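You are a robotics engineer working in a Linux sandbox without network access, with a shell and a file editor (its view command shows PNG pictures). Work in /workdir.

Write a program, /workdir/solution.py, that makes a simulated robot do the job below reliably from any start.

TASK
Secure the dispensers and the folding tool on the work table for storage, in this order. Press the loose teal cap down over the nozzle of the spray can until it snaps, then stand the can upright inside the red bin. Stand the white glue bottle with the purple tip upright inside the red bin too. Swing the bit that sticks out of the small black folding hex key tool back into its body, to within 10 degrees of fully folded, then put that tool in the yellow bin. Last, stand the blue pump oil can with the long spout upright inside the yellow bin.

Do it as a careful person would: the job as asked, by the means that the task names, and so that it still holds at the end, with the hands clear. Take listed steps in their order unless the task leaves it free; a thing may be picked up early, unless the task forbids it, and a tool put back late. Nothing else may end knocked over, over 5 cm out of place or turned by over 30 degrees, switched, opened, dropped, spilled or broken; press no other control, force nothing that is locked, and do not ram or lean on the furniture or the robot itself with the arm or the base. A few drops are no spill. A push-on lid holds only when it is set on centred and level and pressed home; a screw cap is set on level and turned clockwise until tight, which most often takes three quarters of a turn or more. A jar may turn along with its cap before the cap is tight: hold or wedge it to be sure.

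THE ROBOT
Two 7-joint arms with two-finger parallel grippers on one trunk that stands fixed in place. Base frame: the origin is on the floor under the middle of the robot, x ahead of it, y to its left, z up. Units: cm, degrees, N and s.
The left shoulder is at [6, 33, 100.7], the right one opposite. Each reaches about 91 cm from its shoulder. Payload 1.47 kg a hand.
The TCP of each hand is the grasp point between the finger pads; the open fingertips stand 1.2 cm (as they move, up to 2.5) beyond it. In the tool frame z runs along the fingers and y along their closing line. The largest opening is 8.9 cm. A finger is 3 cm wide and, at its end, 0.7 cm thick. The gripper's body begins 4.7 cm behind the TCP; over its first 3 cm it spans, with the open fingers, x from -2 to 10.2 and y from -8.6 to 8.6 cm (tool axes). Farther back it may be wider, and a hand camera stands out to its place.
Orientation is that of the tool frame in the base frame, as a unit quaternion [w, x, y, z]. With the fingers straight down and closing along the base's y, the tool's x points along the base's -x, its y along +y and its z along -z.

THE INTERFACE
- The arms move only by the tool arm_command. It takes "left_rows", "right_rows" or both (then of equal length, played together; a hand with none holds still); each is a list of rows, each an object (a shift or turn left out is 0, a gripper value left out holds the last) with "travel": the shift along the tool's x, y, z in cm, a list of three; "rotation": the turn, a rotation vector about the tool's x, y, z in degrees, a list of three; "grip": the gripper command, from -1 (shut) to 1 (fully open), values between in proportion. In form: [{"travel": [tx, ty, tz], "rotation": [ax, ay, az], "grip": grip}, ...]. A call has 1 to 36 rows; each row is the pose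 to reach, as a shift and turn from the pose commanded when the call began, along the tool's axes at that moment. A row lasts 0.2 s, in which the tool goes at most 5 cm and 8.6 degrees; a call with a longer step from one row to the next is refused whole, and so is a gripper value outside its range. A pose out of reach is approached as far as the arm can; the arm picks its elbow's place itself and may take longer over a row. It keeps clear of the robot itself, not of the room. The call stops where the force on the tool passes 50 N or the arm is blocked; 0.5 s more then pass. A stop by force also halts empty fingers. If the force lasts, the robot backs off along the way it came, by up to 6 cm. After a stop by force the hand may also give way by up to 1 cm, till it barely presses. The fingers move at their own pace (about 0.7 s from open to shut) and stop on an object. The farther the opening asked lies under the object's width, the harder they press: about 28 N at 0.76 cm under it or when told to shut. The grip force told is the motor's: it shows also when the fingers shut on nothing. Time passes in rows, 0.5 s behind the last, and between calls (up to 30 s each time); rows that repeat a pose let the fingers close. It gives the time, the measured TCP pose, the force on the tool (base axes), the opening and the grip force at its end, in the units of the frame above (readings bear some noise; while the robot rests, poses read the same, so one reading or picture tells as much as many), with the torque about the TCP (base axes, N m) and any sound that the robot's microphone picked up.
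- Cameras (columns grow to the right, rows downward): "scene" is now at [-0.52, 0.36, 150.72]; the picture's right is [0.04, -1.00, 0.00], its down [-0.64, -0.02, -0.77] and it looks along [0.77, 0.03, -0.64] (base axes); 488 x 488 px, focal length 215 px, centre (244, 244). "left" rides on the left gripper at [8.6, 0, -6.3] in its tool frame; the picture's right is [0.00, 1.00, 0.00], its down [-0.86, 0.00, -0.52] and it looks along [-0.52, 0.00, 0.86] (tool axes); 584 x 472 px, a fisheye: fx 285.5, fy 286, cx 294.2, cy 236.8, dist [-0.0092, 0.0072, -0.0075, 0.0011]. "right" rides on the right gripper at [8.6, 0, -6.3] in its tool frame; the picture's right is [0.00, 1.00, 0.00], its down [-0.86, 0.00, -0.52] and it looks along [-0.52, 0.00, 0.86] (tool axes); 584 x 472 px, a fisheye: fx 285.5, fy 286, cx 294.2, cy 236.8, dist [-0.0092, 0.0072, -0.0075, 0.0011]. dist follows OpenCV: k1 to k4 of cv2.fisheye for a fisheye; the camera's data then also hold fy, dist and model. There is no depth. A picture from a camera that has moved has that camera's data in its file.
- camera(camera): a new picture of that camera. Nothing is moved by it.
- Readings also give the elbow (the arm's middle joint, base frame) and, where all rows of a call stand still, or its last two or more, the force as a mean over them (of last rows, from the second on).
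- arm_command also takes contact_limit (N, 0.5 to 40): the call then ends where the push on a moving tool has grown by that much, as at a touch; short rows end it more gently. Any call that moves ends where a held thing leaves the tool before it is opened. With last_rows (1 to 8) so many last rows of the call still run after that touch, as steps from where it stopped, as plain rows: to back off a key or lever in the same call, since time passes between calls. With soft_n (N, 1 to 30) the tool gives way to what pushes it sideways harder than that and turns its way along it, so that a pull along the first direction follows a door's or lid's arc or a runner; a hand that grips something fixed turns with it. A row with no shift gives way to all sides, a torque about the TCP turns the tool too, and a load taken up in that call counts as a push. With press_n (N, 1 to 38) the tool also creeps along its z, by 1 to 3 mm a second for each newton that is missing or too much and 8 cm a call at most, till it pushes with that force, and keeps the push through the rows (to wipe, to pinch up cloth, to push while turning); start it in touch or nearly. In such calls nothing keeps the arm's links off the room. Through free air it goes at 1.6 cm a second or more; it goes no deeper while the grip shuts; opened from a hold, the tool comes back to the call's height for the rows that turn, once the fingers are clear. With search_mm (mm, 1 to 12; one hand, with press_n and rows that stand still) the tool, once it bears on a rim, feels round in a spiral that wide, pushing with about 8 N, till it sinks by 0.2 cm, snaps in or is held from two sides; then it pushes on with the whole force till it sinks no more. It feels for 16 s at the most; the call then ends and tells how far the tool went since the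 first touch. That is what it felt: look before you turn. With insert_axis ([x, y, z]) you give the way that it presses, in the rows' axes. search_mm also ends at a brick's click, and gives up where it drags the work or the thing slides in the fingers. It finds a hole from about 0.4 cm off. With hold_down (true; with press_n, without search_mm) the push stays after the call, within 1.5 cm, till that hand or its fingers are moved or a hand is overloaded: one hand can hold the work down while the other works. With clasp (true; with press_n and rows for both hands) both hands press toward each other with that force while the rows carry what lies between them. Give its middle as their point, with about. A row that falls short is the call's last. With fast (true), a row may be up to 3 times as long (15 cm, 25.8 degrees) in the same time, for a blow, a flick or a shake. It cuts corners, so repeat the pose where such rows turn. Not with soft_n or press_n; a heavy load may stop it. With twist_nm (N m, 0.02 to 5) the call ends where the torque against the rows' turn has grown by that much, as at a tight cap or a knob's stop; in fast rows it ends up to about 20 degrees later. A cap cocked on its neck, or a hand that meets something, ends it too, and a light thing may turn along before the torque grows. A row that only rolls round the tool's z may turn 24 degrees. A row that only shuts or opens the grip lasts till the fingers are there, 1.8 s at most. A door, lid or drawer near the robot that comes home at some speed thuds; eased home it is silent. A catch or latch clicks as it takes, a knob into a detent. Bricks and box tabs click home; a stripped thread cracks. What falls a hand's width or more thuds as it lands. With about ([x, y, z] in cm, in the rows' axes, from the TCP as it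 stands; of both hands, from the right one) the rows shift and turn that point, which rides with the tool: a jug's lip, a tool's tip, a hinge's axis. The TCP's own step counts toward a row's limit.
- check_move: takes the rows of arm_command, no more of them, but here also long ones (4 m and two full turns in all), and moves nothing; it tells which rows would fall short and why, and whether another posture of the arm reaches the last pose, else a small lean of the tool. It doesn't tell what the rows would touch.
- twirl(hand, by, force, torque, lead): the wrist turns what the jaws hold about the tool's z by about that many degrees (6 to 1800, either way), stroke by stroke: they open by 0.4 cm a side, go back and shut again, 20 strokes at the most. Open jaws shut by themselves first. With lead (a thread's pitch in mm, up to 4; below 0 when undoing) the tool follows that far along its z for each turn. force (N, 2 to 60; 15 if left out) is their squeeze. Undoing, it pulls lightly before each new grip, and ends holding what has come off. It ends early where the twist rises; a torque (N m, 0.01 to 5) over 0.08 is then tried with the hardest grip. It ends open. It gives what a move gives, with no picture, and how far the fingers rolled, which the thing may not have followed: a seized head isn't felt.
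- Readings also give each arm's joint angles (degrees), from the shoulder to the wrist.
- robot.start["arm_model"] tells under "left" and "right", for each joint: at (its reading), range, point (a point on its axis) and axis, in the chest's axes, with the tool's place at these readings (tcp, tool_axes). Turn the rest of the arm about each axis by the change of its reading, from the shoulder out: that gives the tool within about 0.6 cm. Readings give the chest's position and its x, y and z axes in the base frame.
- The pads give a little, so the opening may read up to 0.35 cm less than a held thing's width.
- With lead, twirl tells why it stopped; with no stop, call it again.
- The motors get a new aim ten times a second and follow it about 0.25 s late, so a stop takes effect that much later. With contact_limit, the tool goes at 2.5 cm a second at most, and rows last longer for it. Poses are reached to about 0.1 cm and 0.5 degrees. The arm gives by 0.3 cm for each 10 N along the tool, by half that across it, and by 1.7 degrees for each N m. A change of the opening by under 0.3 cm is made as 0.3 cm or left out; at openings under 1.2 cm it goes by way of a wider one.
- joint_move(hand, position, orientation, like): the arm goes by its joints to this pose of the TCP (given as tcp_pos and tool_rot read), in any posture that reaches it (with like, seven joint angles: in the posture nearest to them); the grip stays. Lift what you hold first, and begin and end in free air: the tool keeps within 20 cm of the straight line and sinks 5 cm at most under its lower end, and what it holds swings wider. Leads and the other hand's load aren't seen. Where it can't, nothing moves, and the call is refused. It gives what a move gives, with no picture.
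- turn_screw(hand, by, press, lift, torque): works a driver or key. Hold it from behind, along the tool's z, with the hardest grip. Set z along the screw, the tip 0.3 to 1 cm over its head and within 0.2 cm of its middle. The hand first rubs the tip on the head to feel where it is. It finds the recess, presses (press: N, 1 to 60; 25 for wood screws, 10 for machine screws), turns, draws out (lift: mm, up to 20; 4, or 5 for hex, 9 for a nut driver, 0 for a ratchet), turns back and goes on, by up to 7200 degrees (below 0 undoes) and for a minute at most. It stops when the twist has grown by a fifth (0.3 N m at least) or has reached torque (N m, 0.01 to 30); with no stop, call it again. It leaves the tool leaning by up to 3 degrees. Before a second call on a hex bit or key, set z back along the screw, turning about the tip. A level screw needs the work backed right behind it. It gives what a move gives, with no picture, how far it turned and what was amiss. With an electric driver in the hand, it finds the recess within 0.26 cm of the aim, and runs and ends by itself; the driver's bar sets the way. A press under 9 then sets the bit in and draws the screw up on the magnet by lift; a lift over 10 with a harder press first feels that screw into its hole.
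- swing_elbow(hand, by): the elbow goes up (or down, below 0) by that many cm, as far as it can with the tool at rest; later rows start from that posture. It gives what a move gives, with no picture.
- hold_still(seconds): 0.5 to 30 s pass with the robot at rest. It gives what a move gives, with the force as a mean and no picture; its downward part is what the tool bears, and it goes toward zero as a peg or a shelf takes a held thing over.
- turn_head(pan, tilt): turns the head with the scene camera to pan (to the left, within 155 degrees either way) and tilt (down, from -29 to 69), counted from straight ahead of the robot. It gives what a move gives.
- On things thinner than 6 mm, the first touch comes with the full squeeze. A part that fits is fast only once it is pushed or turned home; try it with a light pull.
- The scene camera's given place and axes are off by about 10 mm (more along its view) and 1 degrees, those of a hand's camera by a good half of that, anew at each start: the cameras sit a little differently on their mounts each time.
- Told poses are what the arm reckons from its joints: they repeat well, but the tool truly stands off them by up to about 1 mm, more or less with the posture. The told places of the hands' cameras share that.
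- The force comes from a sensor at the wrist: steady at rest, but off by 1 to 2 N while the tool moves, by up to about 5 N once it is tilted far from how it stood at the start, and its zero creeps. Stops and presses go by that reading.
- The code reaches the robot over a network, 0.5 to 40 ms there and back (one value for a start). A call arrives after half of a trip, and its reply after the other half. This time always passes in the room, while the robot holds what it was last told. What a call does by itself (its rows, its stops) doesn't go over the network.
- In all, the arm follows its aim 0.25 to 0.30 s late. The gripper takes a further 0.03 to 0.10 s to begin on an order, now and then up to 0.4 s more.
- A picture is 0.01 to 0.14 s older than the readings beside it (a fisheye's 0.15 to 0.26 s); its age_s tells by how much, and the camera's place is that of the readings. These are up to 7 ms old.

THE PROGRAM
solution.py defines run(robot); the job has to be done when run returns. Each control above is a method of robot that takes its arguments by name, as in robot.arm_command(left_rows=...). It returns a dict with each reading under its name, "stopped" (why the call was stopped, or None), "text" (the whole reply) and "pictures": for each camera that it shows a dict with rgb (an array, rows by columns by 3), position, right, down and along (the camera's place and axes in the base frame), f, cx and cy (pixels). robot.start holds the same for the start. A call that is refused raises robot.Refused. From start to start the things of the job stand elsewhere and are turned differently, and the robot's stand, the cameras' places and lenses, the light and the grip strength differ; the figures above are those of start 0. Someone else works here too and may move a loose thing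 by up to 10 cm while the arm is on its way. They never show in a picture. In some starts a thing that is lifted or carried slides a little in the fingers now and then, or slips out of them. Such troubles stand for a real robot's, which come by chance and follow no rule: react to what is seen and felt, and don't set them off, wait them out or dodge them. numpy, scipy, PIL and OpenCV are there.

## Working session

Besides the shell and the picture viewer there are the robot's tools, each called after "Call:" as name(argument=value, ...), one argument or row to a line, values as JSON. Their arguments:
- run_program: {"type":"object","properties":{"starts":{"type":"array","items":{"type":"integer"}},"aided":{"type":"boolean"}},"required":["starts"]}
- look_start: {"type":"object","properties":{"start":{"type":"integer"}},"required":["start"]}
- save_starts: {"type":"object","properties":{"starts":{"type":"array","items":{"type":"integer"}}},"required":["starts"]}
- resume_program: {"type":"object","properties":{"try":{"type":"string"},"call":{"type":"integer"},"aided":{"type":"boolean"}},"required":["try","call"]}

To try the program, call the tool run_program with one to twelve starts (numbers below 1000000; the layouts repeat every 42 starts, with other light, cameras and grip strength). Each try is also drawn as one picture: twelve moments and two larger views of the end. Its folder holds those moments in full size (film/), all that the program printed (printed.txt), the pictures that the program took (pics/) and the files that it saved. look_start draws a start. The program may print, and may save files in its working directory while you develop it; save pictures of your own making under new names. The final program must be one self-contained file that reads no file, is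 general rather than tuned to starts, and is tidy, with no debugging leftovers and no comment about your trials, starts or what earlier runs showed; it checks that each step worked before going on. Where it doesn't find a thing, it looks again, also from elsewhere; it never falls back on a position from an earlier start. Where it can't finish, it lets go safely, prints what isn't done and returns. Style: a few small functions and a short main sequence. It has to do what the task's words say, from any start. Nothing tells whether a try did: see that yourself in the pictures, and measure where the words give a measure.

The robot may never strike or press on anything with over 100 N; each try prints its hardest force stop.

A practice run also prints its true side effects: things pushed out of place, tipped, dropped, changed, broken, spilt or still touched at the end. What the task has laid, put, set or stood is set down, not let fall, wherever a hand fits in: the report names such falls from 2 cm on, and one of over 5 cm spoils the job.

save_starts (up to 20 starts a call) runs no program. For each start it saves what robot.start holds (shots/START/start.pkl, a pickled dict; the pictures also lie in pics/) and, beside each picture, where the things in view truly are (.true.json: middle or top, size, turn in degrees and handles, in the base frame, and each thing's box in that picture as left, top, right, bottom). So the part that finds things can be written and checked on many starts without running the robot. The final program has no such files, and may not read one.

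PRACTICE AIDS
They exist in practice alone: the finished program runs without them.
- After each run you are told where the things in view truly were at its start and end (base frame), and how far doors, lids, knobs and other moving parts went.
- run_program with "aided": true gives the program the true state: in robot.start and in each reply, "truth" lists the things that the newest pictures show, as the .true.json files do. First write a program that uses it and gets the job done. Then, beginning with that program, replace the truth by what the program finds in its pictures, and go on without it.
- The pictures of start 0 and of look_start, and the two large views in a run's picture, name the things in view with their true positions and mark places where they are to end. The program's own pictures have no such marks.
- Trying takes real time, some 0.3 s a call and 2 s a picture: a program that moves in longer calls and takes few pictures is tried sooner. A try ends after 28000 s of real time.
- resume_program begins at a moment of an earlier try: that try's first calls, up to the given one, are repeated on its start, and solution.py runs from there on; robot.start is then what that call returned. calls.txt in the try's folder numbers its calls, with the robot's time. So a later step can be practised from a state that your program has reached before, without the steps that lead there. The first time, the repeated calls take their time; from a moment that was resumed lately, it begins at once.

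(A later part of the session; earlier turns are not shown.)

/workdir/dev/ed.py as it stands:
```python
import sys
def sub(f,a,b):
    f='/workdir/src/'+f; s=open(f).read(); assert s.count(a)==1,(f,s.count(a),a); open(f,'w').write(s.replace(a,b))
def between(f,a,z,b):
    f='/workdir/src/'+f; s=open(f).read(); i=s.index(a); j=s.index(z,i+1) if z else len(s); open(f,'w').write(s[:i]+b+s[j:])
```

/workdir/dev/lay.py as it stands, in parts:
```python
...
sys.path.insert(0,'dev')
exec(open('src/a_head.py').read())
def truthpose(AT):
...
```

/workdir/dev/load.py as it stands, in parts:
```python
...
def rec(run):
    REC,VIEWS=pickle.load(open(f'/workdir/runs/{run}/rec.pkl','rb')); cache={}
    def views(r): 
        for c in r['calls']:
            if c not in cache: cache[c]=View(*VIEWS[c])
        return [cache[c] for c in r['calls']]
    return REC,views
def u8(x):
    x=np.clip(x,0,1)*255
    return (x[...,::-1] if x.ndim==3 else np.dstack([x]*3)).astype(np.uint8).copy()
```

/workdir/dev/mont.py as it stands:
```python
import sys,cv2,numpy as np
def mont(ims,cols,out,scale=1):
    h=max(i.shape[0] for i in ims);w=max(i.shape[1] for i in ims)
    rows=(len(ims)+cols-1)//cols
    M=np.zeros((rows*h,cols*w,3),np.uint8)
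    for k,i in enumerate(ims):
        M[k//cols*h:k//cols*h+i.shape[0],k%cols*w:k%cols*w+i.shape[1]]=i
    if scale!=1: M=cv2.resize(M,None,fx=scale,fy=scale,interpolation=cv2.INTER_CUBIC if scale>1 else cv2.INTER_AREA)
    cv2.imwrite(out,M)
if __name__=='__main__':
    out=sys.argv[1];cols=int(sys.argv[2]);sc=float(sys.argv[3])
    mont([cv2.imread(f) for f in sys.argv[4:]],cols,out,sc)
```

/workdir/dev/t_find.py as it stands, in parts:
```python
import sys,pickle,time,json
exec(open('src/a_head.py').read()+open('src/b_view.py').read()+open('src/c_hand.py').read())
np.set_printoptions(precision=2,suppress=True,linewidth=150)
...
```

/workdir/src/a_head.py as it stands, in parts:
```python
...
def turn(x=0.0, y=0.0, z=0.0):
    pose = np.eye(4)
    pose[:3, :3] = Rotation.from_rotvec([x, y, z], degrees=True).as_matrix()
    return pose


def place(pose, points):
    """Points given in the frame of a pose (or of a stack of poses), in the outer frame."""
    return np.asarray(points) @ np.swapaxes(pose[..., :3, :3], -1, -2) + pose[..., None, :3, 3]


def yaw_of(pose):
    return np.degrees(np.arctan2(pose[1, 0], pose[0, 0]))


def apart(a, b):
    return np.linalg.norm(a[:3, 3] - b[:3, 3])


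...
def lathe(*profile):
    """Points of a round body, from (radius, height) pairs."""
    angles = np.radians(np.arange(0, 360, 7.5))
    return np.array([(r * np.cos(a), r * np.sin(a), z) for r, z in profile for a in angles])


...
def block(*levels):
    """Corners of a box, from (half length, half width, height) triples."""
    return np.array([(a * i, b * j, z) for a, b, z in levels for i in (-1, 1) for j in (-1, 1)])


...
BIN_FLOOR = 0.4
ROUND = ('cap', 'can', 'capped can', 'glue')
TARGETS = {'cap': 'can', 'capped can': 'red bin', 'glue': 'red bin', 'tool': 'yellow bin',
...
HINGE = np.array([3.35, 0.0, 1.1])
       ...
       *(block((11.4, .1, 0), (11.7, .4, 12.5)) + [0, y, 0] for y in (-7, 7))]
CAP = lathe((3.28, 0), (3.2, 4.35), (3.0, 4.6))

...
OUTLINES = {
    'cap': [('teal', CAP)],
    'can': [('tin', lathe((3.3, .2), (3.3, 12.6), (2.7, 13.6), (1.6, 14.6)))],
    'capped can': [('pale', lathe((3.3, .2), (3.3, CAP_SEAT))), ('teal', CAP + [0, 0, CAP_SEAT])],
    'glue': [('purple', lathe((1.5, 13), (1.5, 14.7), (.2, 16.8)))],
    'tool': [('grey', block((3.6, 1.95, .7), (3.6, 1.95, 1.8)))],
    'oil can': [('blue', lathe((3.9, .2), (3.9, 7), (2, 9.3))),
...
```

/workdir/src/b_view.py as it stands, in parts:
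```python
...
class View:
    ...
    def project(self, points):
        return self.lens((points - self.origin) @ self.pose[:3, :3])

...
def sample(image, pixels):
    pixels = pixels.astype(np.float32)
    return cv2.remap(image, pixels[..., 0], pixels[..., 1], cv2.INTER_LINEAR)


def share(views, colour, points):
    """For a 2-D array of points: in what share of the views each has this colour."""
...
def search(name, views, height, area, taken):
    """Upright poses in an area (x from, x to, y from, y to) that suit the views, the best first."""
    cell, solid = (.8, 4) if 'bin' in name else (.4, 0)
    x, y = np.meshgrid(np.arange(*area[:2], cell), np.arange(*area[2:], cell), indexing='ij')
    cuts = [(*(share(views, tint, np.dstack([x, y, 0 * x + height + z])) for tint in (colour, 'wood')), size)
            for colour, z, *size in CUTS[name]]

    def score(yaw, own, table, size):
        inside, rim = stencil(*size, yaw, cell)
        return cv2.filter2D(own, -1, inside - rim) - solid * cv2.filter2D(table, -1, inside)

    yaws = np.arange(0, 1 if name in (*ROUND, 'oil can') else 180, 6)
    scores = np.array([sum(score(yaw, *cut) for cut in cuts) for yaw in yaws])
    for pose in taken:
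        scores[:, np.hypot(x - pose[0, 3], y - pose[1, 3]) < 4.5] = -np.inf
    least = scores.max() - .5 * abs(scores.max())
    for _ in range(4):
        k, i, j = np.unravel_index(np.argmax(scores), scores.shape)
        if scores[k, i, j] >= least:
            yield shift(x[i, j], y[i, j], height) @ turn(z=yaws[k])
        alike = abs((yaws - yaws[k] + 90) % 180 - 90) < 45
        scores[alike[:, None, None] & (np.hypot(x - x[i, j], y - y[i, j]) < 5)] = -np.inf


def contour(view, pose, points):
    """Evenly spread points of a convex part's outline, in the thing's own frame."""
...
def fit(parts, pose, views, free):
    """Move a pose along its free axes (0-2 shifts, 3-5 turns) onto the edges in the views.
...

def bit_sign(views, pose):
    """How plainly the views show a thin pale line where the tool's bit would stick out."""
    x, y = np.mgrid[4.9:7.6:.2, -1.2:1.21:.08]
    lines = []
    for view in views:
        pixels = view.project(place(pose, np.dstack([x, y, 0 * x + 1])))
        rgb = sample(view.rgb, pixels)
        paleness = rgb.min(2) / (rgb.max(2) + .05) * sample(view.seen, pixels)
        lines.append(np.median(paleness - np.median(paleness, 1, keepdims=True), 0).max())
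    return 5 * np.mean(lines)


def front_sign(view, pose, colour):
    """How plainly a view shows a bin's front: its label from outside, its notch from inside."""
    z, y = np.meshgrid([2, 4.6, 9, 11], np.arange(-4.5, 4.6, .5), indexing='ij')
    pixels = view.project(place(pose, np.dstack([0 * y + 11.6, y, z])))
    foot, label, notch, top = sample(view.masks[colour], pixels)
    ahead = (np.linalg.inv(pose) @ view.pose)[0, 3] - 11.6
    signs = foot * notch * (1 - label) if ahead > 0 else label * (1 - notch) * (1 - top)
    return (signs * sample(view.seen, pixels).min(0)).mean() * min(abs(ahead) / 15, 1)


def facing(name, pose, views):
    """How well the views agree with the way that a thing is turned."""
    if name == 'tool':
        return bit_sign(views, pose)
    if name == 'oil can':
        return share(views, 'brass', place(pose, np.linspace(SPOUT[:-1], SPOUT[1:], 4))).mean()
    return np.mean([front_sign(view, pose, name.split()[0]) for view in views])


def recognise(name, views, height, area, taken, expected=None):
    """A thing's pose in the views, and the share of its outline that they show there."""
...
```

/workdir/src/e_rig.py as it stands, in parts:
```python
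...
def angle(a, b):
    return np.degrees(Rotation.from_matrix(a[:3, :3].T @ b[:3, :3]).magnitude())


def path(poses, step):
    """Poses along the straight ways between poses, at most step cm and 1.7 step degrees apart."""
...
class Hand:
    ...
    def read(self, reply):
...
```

View /tmp/m.png

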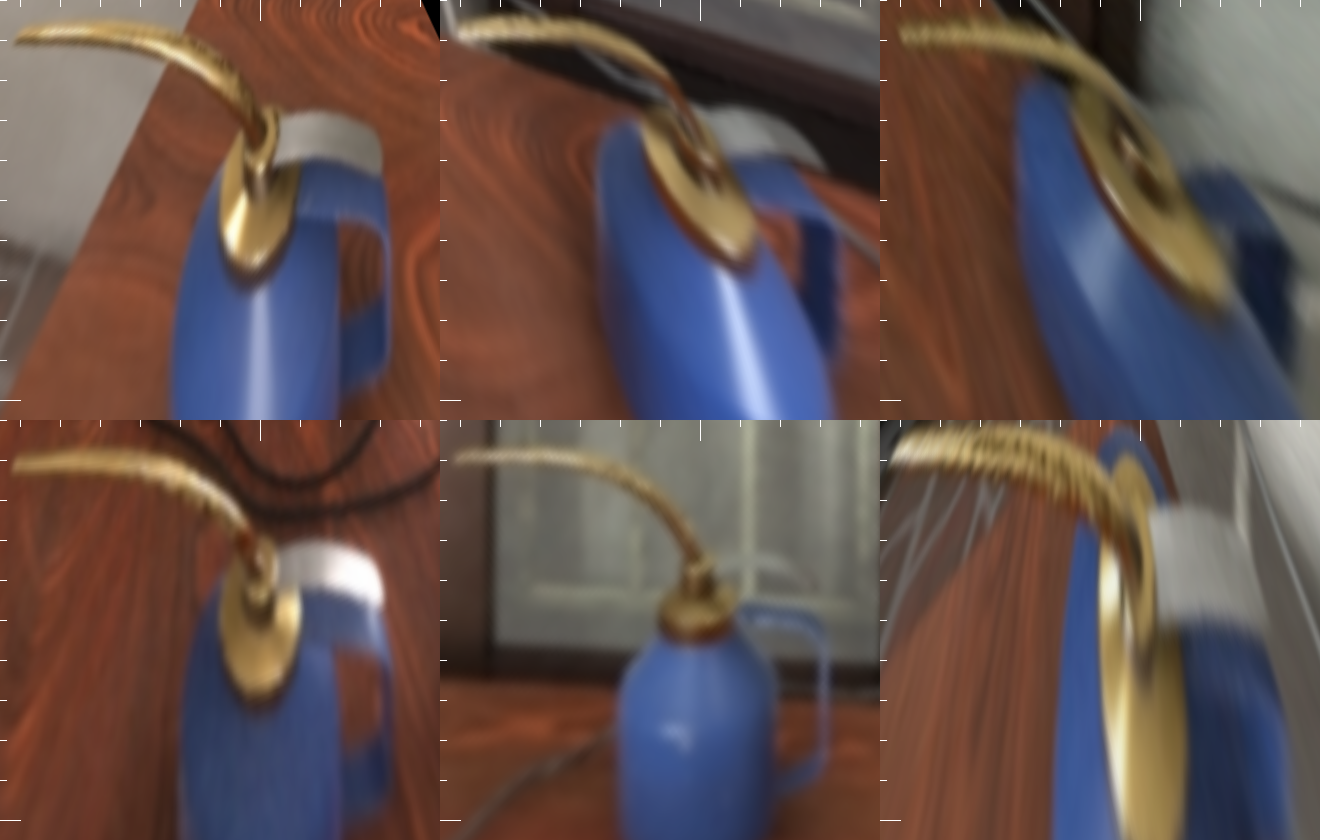

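View /tmp/m2.png

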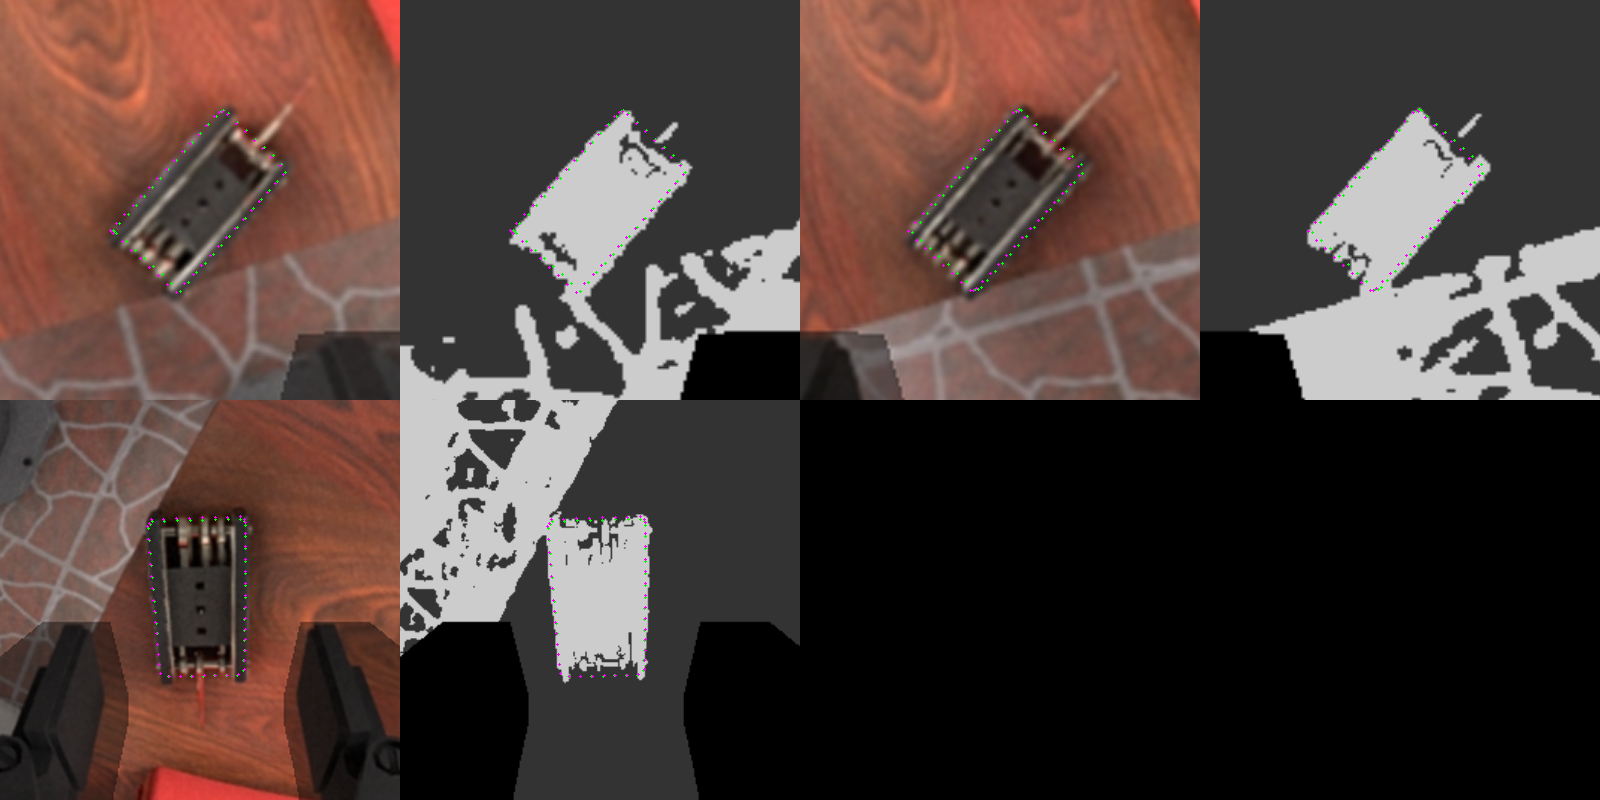

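```bash
cd /workdir && ls runs/019_start1/pics | tr '\n' ' ' | cut -c1-1500; echo; grep -n camera runs/019_start1/calls.txt | awk '{print NR":"$1}' | tr '\n' ' '
```

```text
000_left.json 000_left.png 000_right.json 000_right.png 000_scene.json 000_scene.png 008_left.json 008_left.png 011_left.json 011_left.png 014_left.json 014_left.png 018_left.json 018_left.png 021_left.json 021_left.png 025_left.json 025_left.png 028_left.json 028_left.png 032_left.json 032_left.png 037_right.json 037_right.png 040_right.json 040_right.png 044_right.json 044_right.png 047_right.json 047_right.png 051_right.json 051_right.png 056_left.json 056_left.png 060_left.json 060_left.png 063_left.json 063_left.png 066_left.json 066_left.png 072_left.json 072_left.png 080_left.json 080_left.png 089_left.json 089_left.png 092_left.json 092_left.png 098_left.json 098_left.png 107_right.json 107_right.png 110_right.json 110_right.png 115_left.json 115_left.png 118_left.json 118_left.png 125_right.json 125_right.png 132_right.json 132_right.png 141_right.json 141_right.png 144_right.json 144_right.png 147_right.json 147_right.png 150_right.json 150_right.png 154_right.json 154_right.png 157_right.json 157_right.png 163_right.json 163_right.png 171_right.json 171_right.png 179_right.json 179_right.png 182_right.json 182_right.png 187_left.json 187_left.png 190_left.json 190_left.png 193_left.json 193_left.png 196_left.json 196_left.png 202_left.json 202_left.png 213_left.json 213_left.png 216_left.json 216_left.png 221_right.json 221_right.png 224_right.json 224_right.png 231_left.json 231_left.png 235_left.json 235_left.png 238_left.json 238_left.png 243_right.json 243_righ

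1:6:6 2:9:9 3:12:12 4:15:15 5:18:18 6:21:21 7:24:24 8:27:27 9:31:31 10:34:34 11:37:37 12:40:40 13:43:43 14:47:47 15:50:50 16:53:53 17:56:56 18:61:61 19:67:67 20:74:74 21:77:77 22:82:82 23:89:89 24:92:92 25:96:96 26:99:99 27:105:105 28:111:111 29:118:118 30:121:121 31:124:124 32:127:127 33:130:130 34:133:133 35:138:138 36:145:145 37:152:152 38:155:155 39:159:159 40:162:162 41:165:165 42:168:168 43:173:173 44:183:183 45:186:186 46:190:190 47:193:193 48:199:199 49:203:203 50:206:206 51:210:210 52:213:213 53:216:216 54:219:219 55:223:223 56:226:226 57:229:229 58:232:232 59:235:235 60:239:239 61:242:242 62:245:245 63:248:248 64:251:251 65:257:257 66:266:266 67:272:272 68:278:278 69:285:285 70:288:288 71:291:291 72:294:294 73:298:298 74:301:301 75:306:306 76:319:319 77:322:322 78:325:325 79:328:328 80:333:333 81:341:341 82:344:344 83:347:347 84:350:350 85:355:355 86:363:363 87:366:366 88:369:369 89:372:372 90:377:377 91:383:383 92:390:390 93:393:393 
```

```bash
cd /workdir && F=$(ls runs/019_start1/pics/*.png | grep -v /000_ | sed -n '66,67p'); G=$(ls runs/019_start3/pics/*.png | grep -v /000_ ); python - $F <<'E'
import sys,cv2
sys.path.insert(0,'dev')
from mont import mont
ims=[cv2.resize(cv2.imread(f)[130:380,170:420],None,fx=2.6,fy=2.6,interpolation=cv2.INTER_CUBIC) for f in sys.argv[1:]]
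mont(ims,2,'/tmp/m.png')
E
```

```text
(no output)
```

View /tmp/m.png

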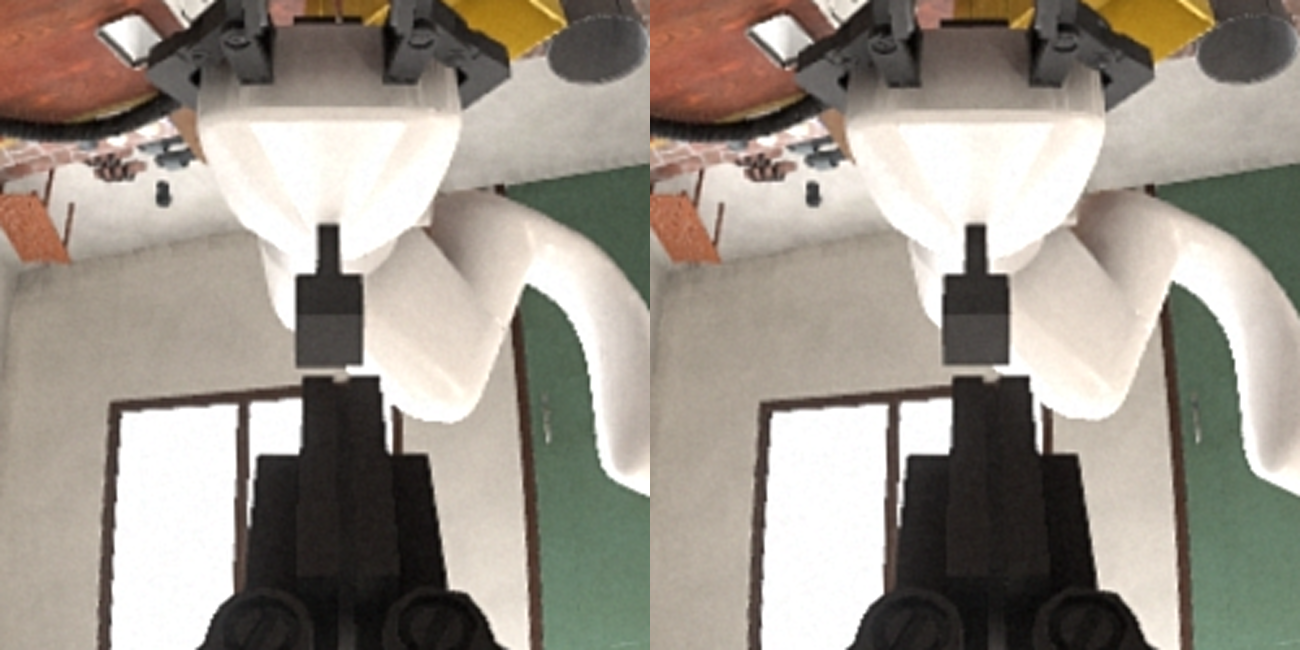

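```bash
cd /workdir && F=$(ls runs/019_start1/pics/*.png | grep -v /000_ | sed -n '66,67p'); python - $F <<'E'
import sys,cv2
sys.path.insert(0,'dev')
from mont import mont
ims=[cv2.resize(cv2.imread(f)[20:180,210:380],None,fx=3.5,fy=3.5,interpolation=cv2.INTER_CUBIC) for f in sys.argv[1:]]
mont(ims,2,'/tmp/m.png')
E
python - <<'E'
import json,glob
for s in (1,9):
  seen=set()
  for f in glob.glob(f'/workdir/shots/{s}/pics/*.true.json'):
    t=json.load(open(f))
    for x in (t if isinstance(t,list) else t.get('things',t)):
        if x['name'] not in seen: seen.add(x['name']); 
        else: continue
        if 'bit' in x['name'] or 'key' in x['name']: print(x)
E
```

```text
{'name': 'folding hex key tool', 'centre': [65.1, 10.7, 72.6], 'size': [4.1, 8.2, 2.2], 'yaw': -23.0, 'tilt': 1, 'foot_top_z': [71.4, 73.8], 'box': [215, 203, 235, 217]}
{'name': 'folding hex key tool', 'centre': [65.7, 17.4, 72.6], 'size': [4.1, 8.2, 2.2], 'yaw': 167.0, 'tilt': 1, 'foot_top_z': [71.4, 73.8], 'box': [207, 259, 229, 271]}
```

View /tmp/m.png

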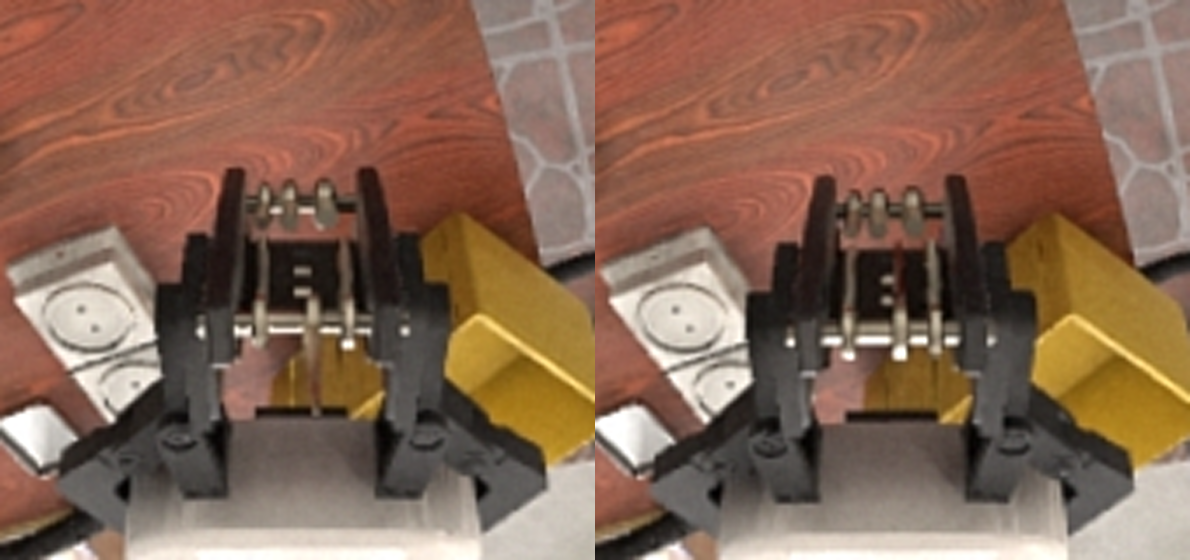

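```bash
cd /workdir && cat > /tmp/a.py <<'E'
exec(open('/workdir/dev/load.py').read())
import glob,json,collections
Q=collections.defaultdict(list)
for d in sorted(glob.glob('runs/019*')+['runs/018_start9','runs/018_start27']):
    run=d.split('/')[-1]; REC,_=rec(run); s=run.split('start')[1]
    first={}
    for f in glob.glob(f'shots/{s}/pics/*.true.json'):
        t=json.load(open(f))
        for x in (t if isinstance(t,list) else t.get('things',t)):
            if 'centre' in x and 'size' in x:
                n=x['name']+('Y' if x['name']=='parts bin' and x['centre'][1]>20 else '')
                first[n]=np.array(x['centre'])
    out=[]; done=set()
    for r in REC:
        if r['true'] is None: continue
        t=r['truth']['can' if r['name']=='capped can' else r['name']]
        n=t['name']+('Y' if r['name']=='yellow bin' else '')
        dd=np.linalg.norm(first[n][:2]-t['centre'][:2]) if n in first else 0
        if dd>.6 and n not in done: done.add(n); out.append(f"{r['name']} {dd:.1f}@{r['calls'][-1]}")
        e=np.linalg.norm((r['pose']-r['true'])[:2,3]); inb=r['height']>71.75 and 'bin' not in r['name']
        Q[r['name'],len(r['calls']),inb,e<1.3 and t['tilt']<20].append(round(r['q'],2))
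    print(run,out)
for k in sorted(Q): v=sorted(Q[k]); print(k,len(v),*(v[:4] if k[3] else v[-4:]),'med',np.median(v).round(2))
E
python /tmp/a.py
```

```text
018_start27 ['cap 23.4@85', 'capped can 22.3@152', 'glue 22.5@185', 'tool 22.3@235', 'oil can 65.5@275']
018_start9 ['capped can 17.9@121', 'glue 15.5@154', 'tool 24.6@203', 'oil can 59.1@243']
019_start1 ['capped can 20.6@121', 'glue 23.2@155', 'tool 3.3@193', 'oil can 61.0@330']
019_start10 ['capped can 19.8@121', 'glue 26.7@155', 'tool 20.3@207', 'oil can 45.0@247']
019_start11 ['capped can 21.5@121', 'glue 25.1@155', 'tool 33.0@204', 'oil can 73.1@244']
019_start2 ['can 17.8@81', 'cap 3.0@110']
019_start3 ['capped can 17.9@121', 'glue 20.0@154', 'tool 28.1@203', 'oil can 56.1@243']
019_start4 ['capped can 33.6@121', 'glue 22.0@154', 'tool 27.7@209', 'oil can 62.4@250']
019_start5 ['capped can 28.1@121', 'glue 28.0@155', 'tool 22.9@204', 'oil can 64.0@244']
019_start6 ['capped can 30.1@126', 'glue 15.6@160', 'tool 3.3@198', 'oil can 54.3@239']
019_start7 ['can 5.0@109', 'glue 48.2@241']
019_start8 ['capped can 23.1@121', 'glue 16.6@155', 'tool 32.2@204', 'oil can 65.4@244']
('can', 1, np.False_, np.False_) 2 0.12 0.31 med 0.22
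('can', 1, np.False_, True) 13 0.29 0.49 0.63 0.65 med 0.66
('can', 2, np.False_, True) 27 0.44 0.47 0.54 0.56 med 0.68
('can', 10, np.False_, True) 12 0.49 0.54 0.59 0.59 med 0.64
('cap', 1, np.False_, False) 6 0.15 0.17 0.18 0.3 med 0.16
('cap', 1, np.False_, True) 13 0.43 0.45 0.45 0.45 med 0.59
('cap', 2, np.False_, np.False_) 8 0.43 0.43 0.45 0.88 med 0.4
('cap', 2, np.False_, True) 15 0.7 0.77 0.86 0.88 med 0.9
('cap', 10, np.False_, False) 1 0.57 med 0.57
('cap', 10, np.False_, True) 12 0.57 0.6 0.68 0.68 med 0.78
('capped can', 1, np.False_, True) 22 0.51 0.58 0.58 0.63 med 0.74
('capped can', 2, np.False_, True) 22 0.58 0.6 0.67 0.7 med 0.74
('capped can', 2, True, True) 11 0.64 0.7 0.7 0.7 med 0.7
('glue', 1, np.False_, True) 12 0.64 0.72 0.73 0.73 med 0.75
('glue', 2, np.False_, np.False_) 3 0.06 0.06 0.89 med 0.06
('glue', 2, np.False_, True) 11 0.88 0.88 0.88 0.9 med 0.9
('glue', 2, True, True) 10 0.86 0.87 0.87 0.88 med 0.9
('glue', 10, np.False_, np.False_) 1 0.05 med 0.05
('glue', 10, np.False_, True) 12 0.86 0.91 0.91 0.93 med 0.93
('oil can', 1, np.False_, True) 27 0.61 0.61 0.62 0.63 med 0.71
('oil can', 2, np.False_, True) 27 0.67 0.68 0.68 0.68 med 0.72
('oil can', 2, True, True) 9 0.47 0.48 0.48 0.49 med 0.5
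('oil can', 10, np.False_, True) 12 0.7 0.71 0.73 0.74 med 0.78
('red bin', 1, np.False_, np.False_) 1 0.73 med 0.73
('red bin', 1, np.False_, True) 20 0.73 0.74 0.75 0.76 med 0.78
('red bin', 2, np.False_, True) 25 0.73 0.74 0.74 0.76 med 0.84
('red bin', 10, np.False_, True) 12 0.8 0.82 0.85 0.85 med 0.9
('tool', 1, np.False_, np.False_) 1 0.19 med 0.19
('tool', 1, np.False_, True) 11 0.63 0.65 0.65 0.66 med 0.68
('tool', 2, np.False_, np.False_) 12 0.41 0.64 0.74 0.88 med 0.4
('tool', 2, np.False_, True) 8 0.81 0.82 0.84 0.85 med 0.86
('tool', 2, True, True) 9 0.49 0.49 0.5 0.56 med 0.58
('tool', 10, np.False_, True) 13 0.7 0.7 0.7 0.77 med 0.85
('yellow bin', 1, np.False_, True) 18 0.67 0.67 0.69 0.7 med 0.78
('yellow bin', 2, np.False_, True) 39 0.65 0.68 0.79 0.79 med 0.86
('yellow bin', 10, np.False_, True) 12 0.81 0.91 0.91 0.92 med 0.92
```

```bash
cd /workdir && cat dev/x.py | head -20; cat > dev/t_bit.py <<'E'
exec(open('/workdir/dev/load.py').read())
import glob,os
def strips(v,P):
    x,y=np.mgrid[4.5:7.7:.15,-1.2:1.21:.05]
    px=v.project(place(P,np.dstack([x,y,0*x+1.1])))
    return sample(v.rgb,px),sample(v.seen,px),np.linalg.norm(v.origin-P[:3,3])
D=[]
for d in sorted(glob.glob('runs/01[789]*')+glob.glob('runs/02*')):
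    run=d.split('/')[-1]
    if not os.path.exists(d+'/rec.pkl'): continue
    try: REC,views=rec(run)
    except Exception as e: continue
    for r in REC:
        if r['name']!='tool' or r['true'] is None or apart(r['pose'],r['true'])>1.3: continue
        P=r['pose']
        if angle(P,r['true'])>90: P=P@turn(z=180)
        if angle(P,r['true'])>10: continue
        out=r['truth'].get('bit',{}).get('now',180)>150
        try: vs=views(r)
        except Exception: continue
        D.append((run,r['calls'][-1],out,[strips(v,P) for v in vs],[strips(v,P@turn(z=180)) for v in vs]))
pickle.dump(D,open('/tmp/bit.pkl','wb')); print(len(D))
ims=[]
for run,c,out,a,b in D:
    if len(a)<=2 and out: ims.append(cv2.resize(u8(np.hstack([a[0][0],b[0][0]])*1.5),None,fx=2,fy=5,interpolation=cv2.INTER_CUBIC))
mont(ims,6,'/tmp/m.png')
E
python dev/t_bit.py
```

```text
# experiment harness: loads the source pieces
import glob,pickle,sys,time
for _f in sorted(glob.glob('/workdir/src/*.py')): exec(compile(open(_f).read(),_f,'exec'))
np.set_printoptions(precision=2,suppress=True,linewidth=150)
sys.path.insert(0,'/workdir/dev')
def truthpose(AT):
    T={}
    for t in AT:
        if 'centre' not in t or 'yaw' not in t: continue
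        c=t['centre']; P=shift(c[0],c[1],t['foot_top_z'][0])@turn(z=t['yaw']); n=t['name']
        if n=='parts bin': T['yellow bin' if c[1]>20 else 'red bin']=P@turn(z=-90)
        if n=='lid': T['cap']=P
        if n=='contact cleaner can': T['can']=P
        if n=='glue bottle': T['glue']=P
        if n=='oil can': T['oil can']=P@shift(2.9)
        if n=='folding hex key tool': T['tool']=P@turn(z=90)
    return T
def say(h,tag=''):
    r=h.reply; print(tag,h.side,h.pose[:3,3],'F',h.force,'w',h.opening,'gf',r[h.side+'_grip_force'],'q',np.round(r[h.side+'_joint angles']),r['stopped'],[l for l in r['text'].split('\n') if 'ound' in l or 'lick' in l])
def at(p,R):
49
```

View /tmp/m.png

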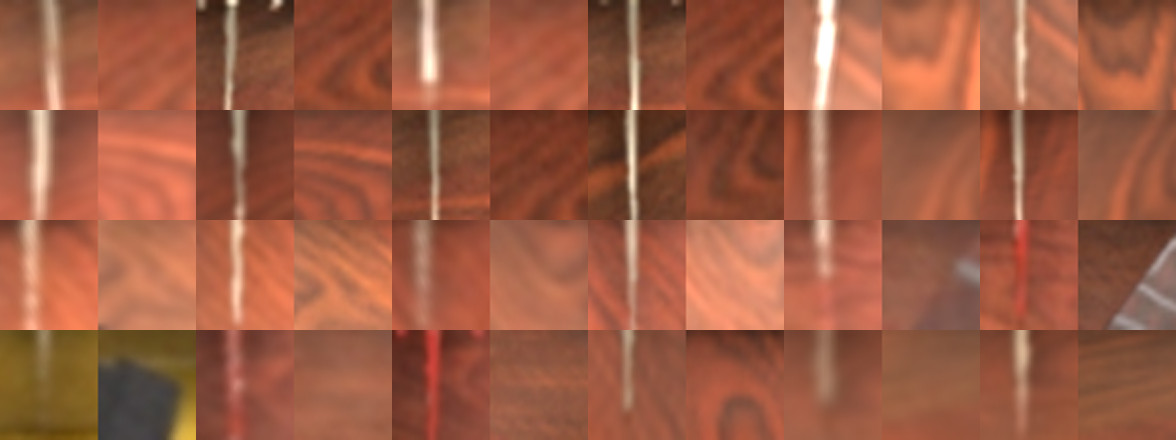

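```bash
cd /workdir && cat > /tmp/a.py <<'E'
import pickle,numpy as np
np.set_printoptions(precision=2,suppress=True,linewidth=170)
D=pickle.load(open('/tmp/bit.pkl','rb'))
def one(rgb,seen,far,k=7,pc=35,rows=16):
    g=np.log(rgb[:rows]+.06); ok=seen[:rows,8:-8].min()>.5
    l,c,r=g[:,:-2*k],g[:,k:-k],g[:,2*k:]
    rid=np.linalg.norm(np.sign(c-l)*np.clip(np.minimum((c-l)*np.sign(c-l),(c-r)*np.sign(c-l)),0,None),axis=2)
    y=np.arange(-1.2,1.21,.05)[k:-k]; w=(y>-.75)&(y<.35)
    return np.percentile(rid,pc,0)[w].max() if ok else np.nan
for pc,rows in ((50,16),(35,16),(50,21),(25,12)):
  out={1:[],2:[],10:[]}; neg={1:[],2:[],10:[]}
  for run,c,o,a,b in D:
    A=[one(*s,pc=pc,rows=rows) for s in a]; B=[one(*s,pc=pc,rows=rows) for s in b]
    f=lambda v:round(float(np.nanmedian(v)),2) if not np.isnan(v).all() else -1
    (out if o else neg)[len(a)].append(f(A)); neg[len(a)].append(f(B))
  print(pc,rows)
  for n in out: print('  ',n,sorted(out[n])[:6],'|',sorted(neg[n])[-5:])
E
python /tmp/a.py
```

```text
50 16
   1 [0.21, 0.42, 0.51, 0.81, 0.82, 0.9] | [0.07, 0.08, 0.1, 0.1, 0.15]
   2 [0.38, 0.47, 0.58, 0.63, 0.65, 0.68] | [0.03, 0.03, 0.03, 0.04, 0.12]
   10 [0.07, 0.16, 0.32, 0.32, 0.41, 0.42] | [0.02, 0.03, 0.03, 0.03, 0.04]
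35 16
   1 [0.14, 0.39, 0.46, 0.67, 0.74, 0.84] | [0.05, 0.05, 0.06, 0.08, 0.12]
   2 [0.25, 0.43, 0.51, 0.56, 0.6, 0.61] | [0.02, 0.02, 0.02, 0.03, 0.09]
   10 [0.03, 0.11, 0.25, 0.25, 0.36, 0.38] | [0.02, 0.02, 0.02, 0.02, 0.02]
50 21
   1 [0.13, 0.38, 0.45, 0.66, 0.75, 0.84] | [0.08, 0.08, 0.08, 0.12, 0.12]
   2 [0.24, 0.43, 0.51, 0.55, 0.6, 0.61] | [0.03, 0.03, 0.03, 0.03, 0.1]
   10 [0.03, 0.1, 0.25, 0.27, 0.31, 0.38] | [0.02, 0.03, 0.03, 0.03, 0.03]
25 12
   1 [0.19, 0.38, 0.44, 0.71, 0.73, 0.79] | [0.03, 0.04, 0.06, 0.08, 0.11]
   2 [0.34, 0.45, 0.54, 0.61, 0.64, 0.65] | [0.02, 0.02, 0.02, 0.03, 0.07]
   10 [0.05, 0.14, 0.27, 0.29, 0.39, 0.4] | [0.01, 0.01, 0.02, 0.02, 0.02]
```

```bash
cd /workdir && cp -r src /tmp/src_019 && cat > /tmp/e.py <<'E'
exec(open('/workdir/dev/ed.py').read())
between('b_view.py','def bit_sign','def front_sign','''def bit_sign(views, pose):
    """How plainly the views show a thin line where the tool's bit would stick out."""
    x, y = np.mgrid[4.5:6.8:.15, -1.05:.66:.05]
    signs = []
    for view in views:
        pixels = view.project(place(pose, np.dstack([x, y, 0 * x + HINGE[2]])))
        light = np.log(sample(view.rgb, pixels) + .06)
        rise, fall = light[:, 7:-7] - light[:, :-14], light[:, 7:-7] - light[:, 14:]
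        ridge = np.linalg.norm(np.minimum(abs(rise), abs(fall)) * (rise * fall > 0), axis=2)
        if sample(view.seen, pixels[:, 7:-7]).min() > .5:
            signs.append(np.median(ridge, 0).max())
    return np.mean(signs or [0])


''')
sub('a_head.py',"ROUND = ('cap', 'can', 'capped can', 'glue')","ROUND = ('cap', 'can', 'capped can')")
sub('a_head.py',"""    'glue': [('purple', lathe((1.5, 13), (1.5, 14.7), (.2, 16.8)))],
""","""    'glue': [('purple', lathe((1.5, 13), (1.5, 14.7), (.2, 16.8))), ('pale', BOTTLE)],
""")
sub('a_head.py',"""CAP = lathe(""","""BOTTLE = np.vstack([lathe((1.4, 12.9)), *(lathe((1.5, .3), (1.5, 9.3)) + at for at in block((1.8, .6, 0)))])
CAP = lathe(""")
sub('b_view.py',"1 if name in (*ROUND, 'oil can') else 180","180 if name == 'tool' or 'bin' in name else 1")
sub('b_view.py',"""    return np.mean([front_sign""","""    if name == 'glue':
        ends, sides = share(views, 'pale', place(pose, [block((2.7, .7, 9.3)), block((.7, 2.7, 9.3))]))
        return (ends - sides).mean()
    return np.mean([front_sign""")
sub('b_view.py',"""    if name == 'oil can':
        pose = fit(""","""    if name in ('oil can', 'glue'):
        pose = fit(""")
E
python /tmp/e.py; cat dev/t_rec.py; cat > /tmp/a.py <<'E'
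exec(open('/workdir/dev/load.py').read())
ims=[]
for run in ('019_start3','019_start5','019_start8','019_start10','019_start1','019_start4','019_start6','019_start7','019_start11','018_start9','018_start27'):
    REC,views=rec(run); o=[]
    for r in REC:
        if r['name']=='glue' and r['true'] is not None and r['truth']['glue']['tilt']<10:
            vs=views(r); p,q=recognise('glue',vs,r['height'],r['area'],r['taken'],None)
            o.append(f"n{len(vs)} q{q:.2f} e{np.linalg.norm((p-r['true'])[:2,3]):.2f} y{(yaw_of(p)-yaw_of(r['true'])+90)%180-90:.0f}")
            if len(vs)==2 and len(ims)<12:
                v=vs[0]; T=r['true']; c=v.project(place(T,[[0,0,9]]))[0]; k=2.6
                M=np.array([[k,0,150-k*c[0]],[0,k,150-k*c[1]]]); im=cv2.warpAffine(u8(v.rgb),M,(300,300),flags=cv2.INTER_CUBIC)
                for _,pts in OUTLINES['glue']:
                    for x in v.project(place(p,contour(v,p,pts)))[::2]: cv2.circle(im,tuple(int(a) for a in M@[*x,1]),1,(0,255,0),-1)
                ims.append(im)
    print(run,' | '.join(o))
mont(ims,4,'/tmp/m.png')
E
python /tmp/a.py
```

```text
# re-run the recorded recognise calls with the present sources
exec(open('/workdir/dev/load.py').read())
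names=sys.argv[1].split(',') if sys.argv[1]!='all' else None
for run in sys.argv[2:]:
    REC,views=rec(run); out={}
    for r in REC:
        n=r['name']
        if names and n not in names or r['true'] is None: continue
        p,q=recognise(n,views(r),r['height'],r['area'],r['taken'],r['expected']); T=r['true']
        e=np.hypot(*(p-T)[:2,3]); a=0 if n in ROUND else (yaw_of(p)-yaw_of(T)+180)%360-180
        out.setdefault(n,[]).append(f"n{len(r['calls'])} {e:.1f}"+(f'/{a:.0f}' if n not in ROUND else '')+f' q{q:.2f}'+(' <<<' if e>.8 or abs(a)>8 or q<.4 else ''))
    for n,o in out.items(): print(run,n,' | '.join(o))
019_start3 n10 q0.73 e0.11 y8 | n2 q0.91 e0.06 y4 | n1 q0.80 e0.24 y-2 | n2 q0.69 e0.10 y6
019_start5 n10 q0.88 e0.17 y3 | n2 q0.85 e0.15 y-6 | n1 q0.74 e0.32 y-12 | n2 q0.79 e0.18 y10
019_start8 n10 q0.74 e0.07 y-7 | n2 q0.77 e0.08 y-9 | n1 q0.66 e0.23 y-11 | n2 q0.72 e0.16 y5
019_start10 n10 q0.83 e0.17 y6 | n2 q0.82 e0.15 y3 | n1 q0.59 e0.21 y-7 | n2 q0.71 e0.17 y-19
019_start1 n10 q0.77 e0.10 y-6 | n2 q0.92 e0.05 y-4 | n1 q0.80 e0.49 y-6 | n2 q0.71 e0.16 y11
019_start4 n10 q0.86 e0.07 y-8 | n2 q0.83 e0.10 y-9 | n1 q0.67 e0.05 y-6 | n2 q0.86 e0.15 y-6
019_start6 n10 q0.76 e0.14 y-13 | n2 q0.75 e0.21 y-8 | n1 q0.82 e0.20 y4 | n2 q0.83 e0.25 y-5
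019_start7 n10 q0.77 e0.09 y-2 | n2 q0.79 e0.10 y12 | n1 q0.64 e0.33 y16 | n2 q0.75 e0.11 y14 | n1 q0.68 e0.32 y14
019_start11 n10 q0.77 e0.22 y5 | n2 q0.87 e0.14 y7 | n1 q0.59 e0.09 y3 | n2 q0.76 e0.20 y-12
018_start9 n10 q0.67 e0.16 y-5 | n2 q0.81 e0.15 y-11 | n1 q0.69 e0.11 y-8 | n2 q0.75 e0.08 y-8
018_start27 n10 q0.86 e0.08 y2 | n2 q0.78 e0.04 y-6 | n1 q0.81 e0.42 y-5 | n2 q0.74 e0.12 y-9
```

View /tmp/m.png

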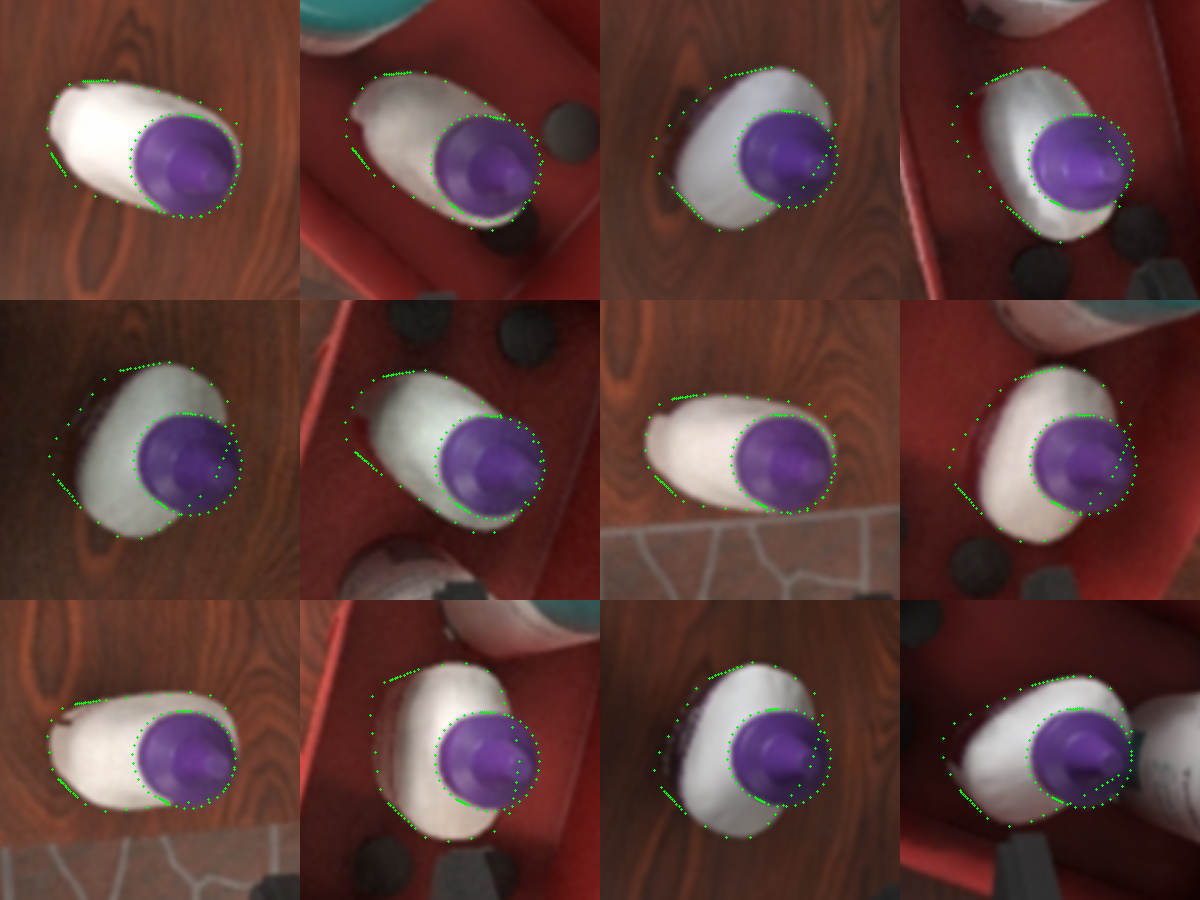

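```bash
cd /workdir && cat > /tmp/a.py <<'E'
exec(open('/workdir/dev/load.py').read())
D=[]
for run in ('019_start3','019_start5','019_start8','019_start10','019_start1','019_start4','019_start6','019_start7','019_start11'):
    REC,views=rec(run)
    for r in REC:
        if r['name']=='glue' and r['true'] is not None and r['truth']['glue']['tilt']<10 and len(r['calls'])<3 and r['height']<71.8: D.append((views(r),r))
def sup(p,z):
    a=np.radians(np.arange(0,360,7.5)); c,s=np.cos(a),np.sin(a); k=(abs(c)**p+abs(s)**p)**(-1/p)
    return np.c_[3.3*c*k,2.1*s*k,0*a+z]
V={'stad':lambda z0:np.vstack([lathe((1.4,12.9)),*(lathe((2.1,z0),(2.1,9.3))+[x,0,0] for x in (-1.2,1.2))]),
   'rr':lambda z0:np.vstack([lathe((1.4,12.9)),*(lathe((1.5,z0),(1.5,9.3))+at for at in block((1.8,.6,0)))]),
   'ell':lambda z0:np.vstack([lathe((1.4,12.9)),sup(2,z0),sup(2,9.3)]),
   's2.6':lambda z0:np.vstack([lathe((1.4,12.9)),sup(2.6,z0),sup(2.6,9.3)])}
for k,f in V.items():
  for z0 in (7.5,):
    OUTLINES['glue'][1]=('pale',f(z0)); o=[]
    for vs,r in D:
        p,q=recognise('glue',vs,r['height'],r['area'],r['taken'],None)
        o.append((len(vs),q,np.linalg.norm((p-r['true'])[:2,3]),abs((yaw_of(p)-yaw_of(r['true'])+90)%180-90)))
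    o=np.array(o)
    for n in (2,1): m=o[o[:,0]==n]; print(k,z0,n,'mean',m.mean(0)[1:],'minq',m[:,1].min().round(2),'max',m.max(0)[2:])
E
python /tmp/a.py
```

```text
stad 7.5 2 mean [0.8  0.12 0.7 ] minq 0.74 max [0.19 1.56]
stad 7.5 1 mean [0.69 0.22 1.15] minq 0.58 max [0.44 1.96]
rr 7.5 2 mean [0.8  0.12 6.26] minq 0.75 max [0.21 8.93]
rr 7.5 1 mean [0.66 0.23 6.31] minq 0.6 max [ 0.44 11.5 ]
ell 7.5 2 mean [0.74 0.12 8.75] minq 0.69 max [ 0.2  10.98]
ell 7.5 1 mean [ 0.64  0.22 11.39] minq 0.55 max [ 0.46 32.4 ]
s2.6 7.5 2 mean [0.8  0.12 0.65] minq 0.74 max [0.19 2.08]
s2.6 7.5 1 mean [0.69 0.21 1.27] minq 0.64 max [0.44 3.45]
```

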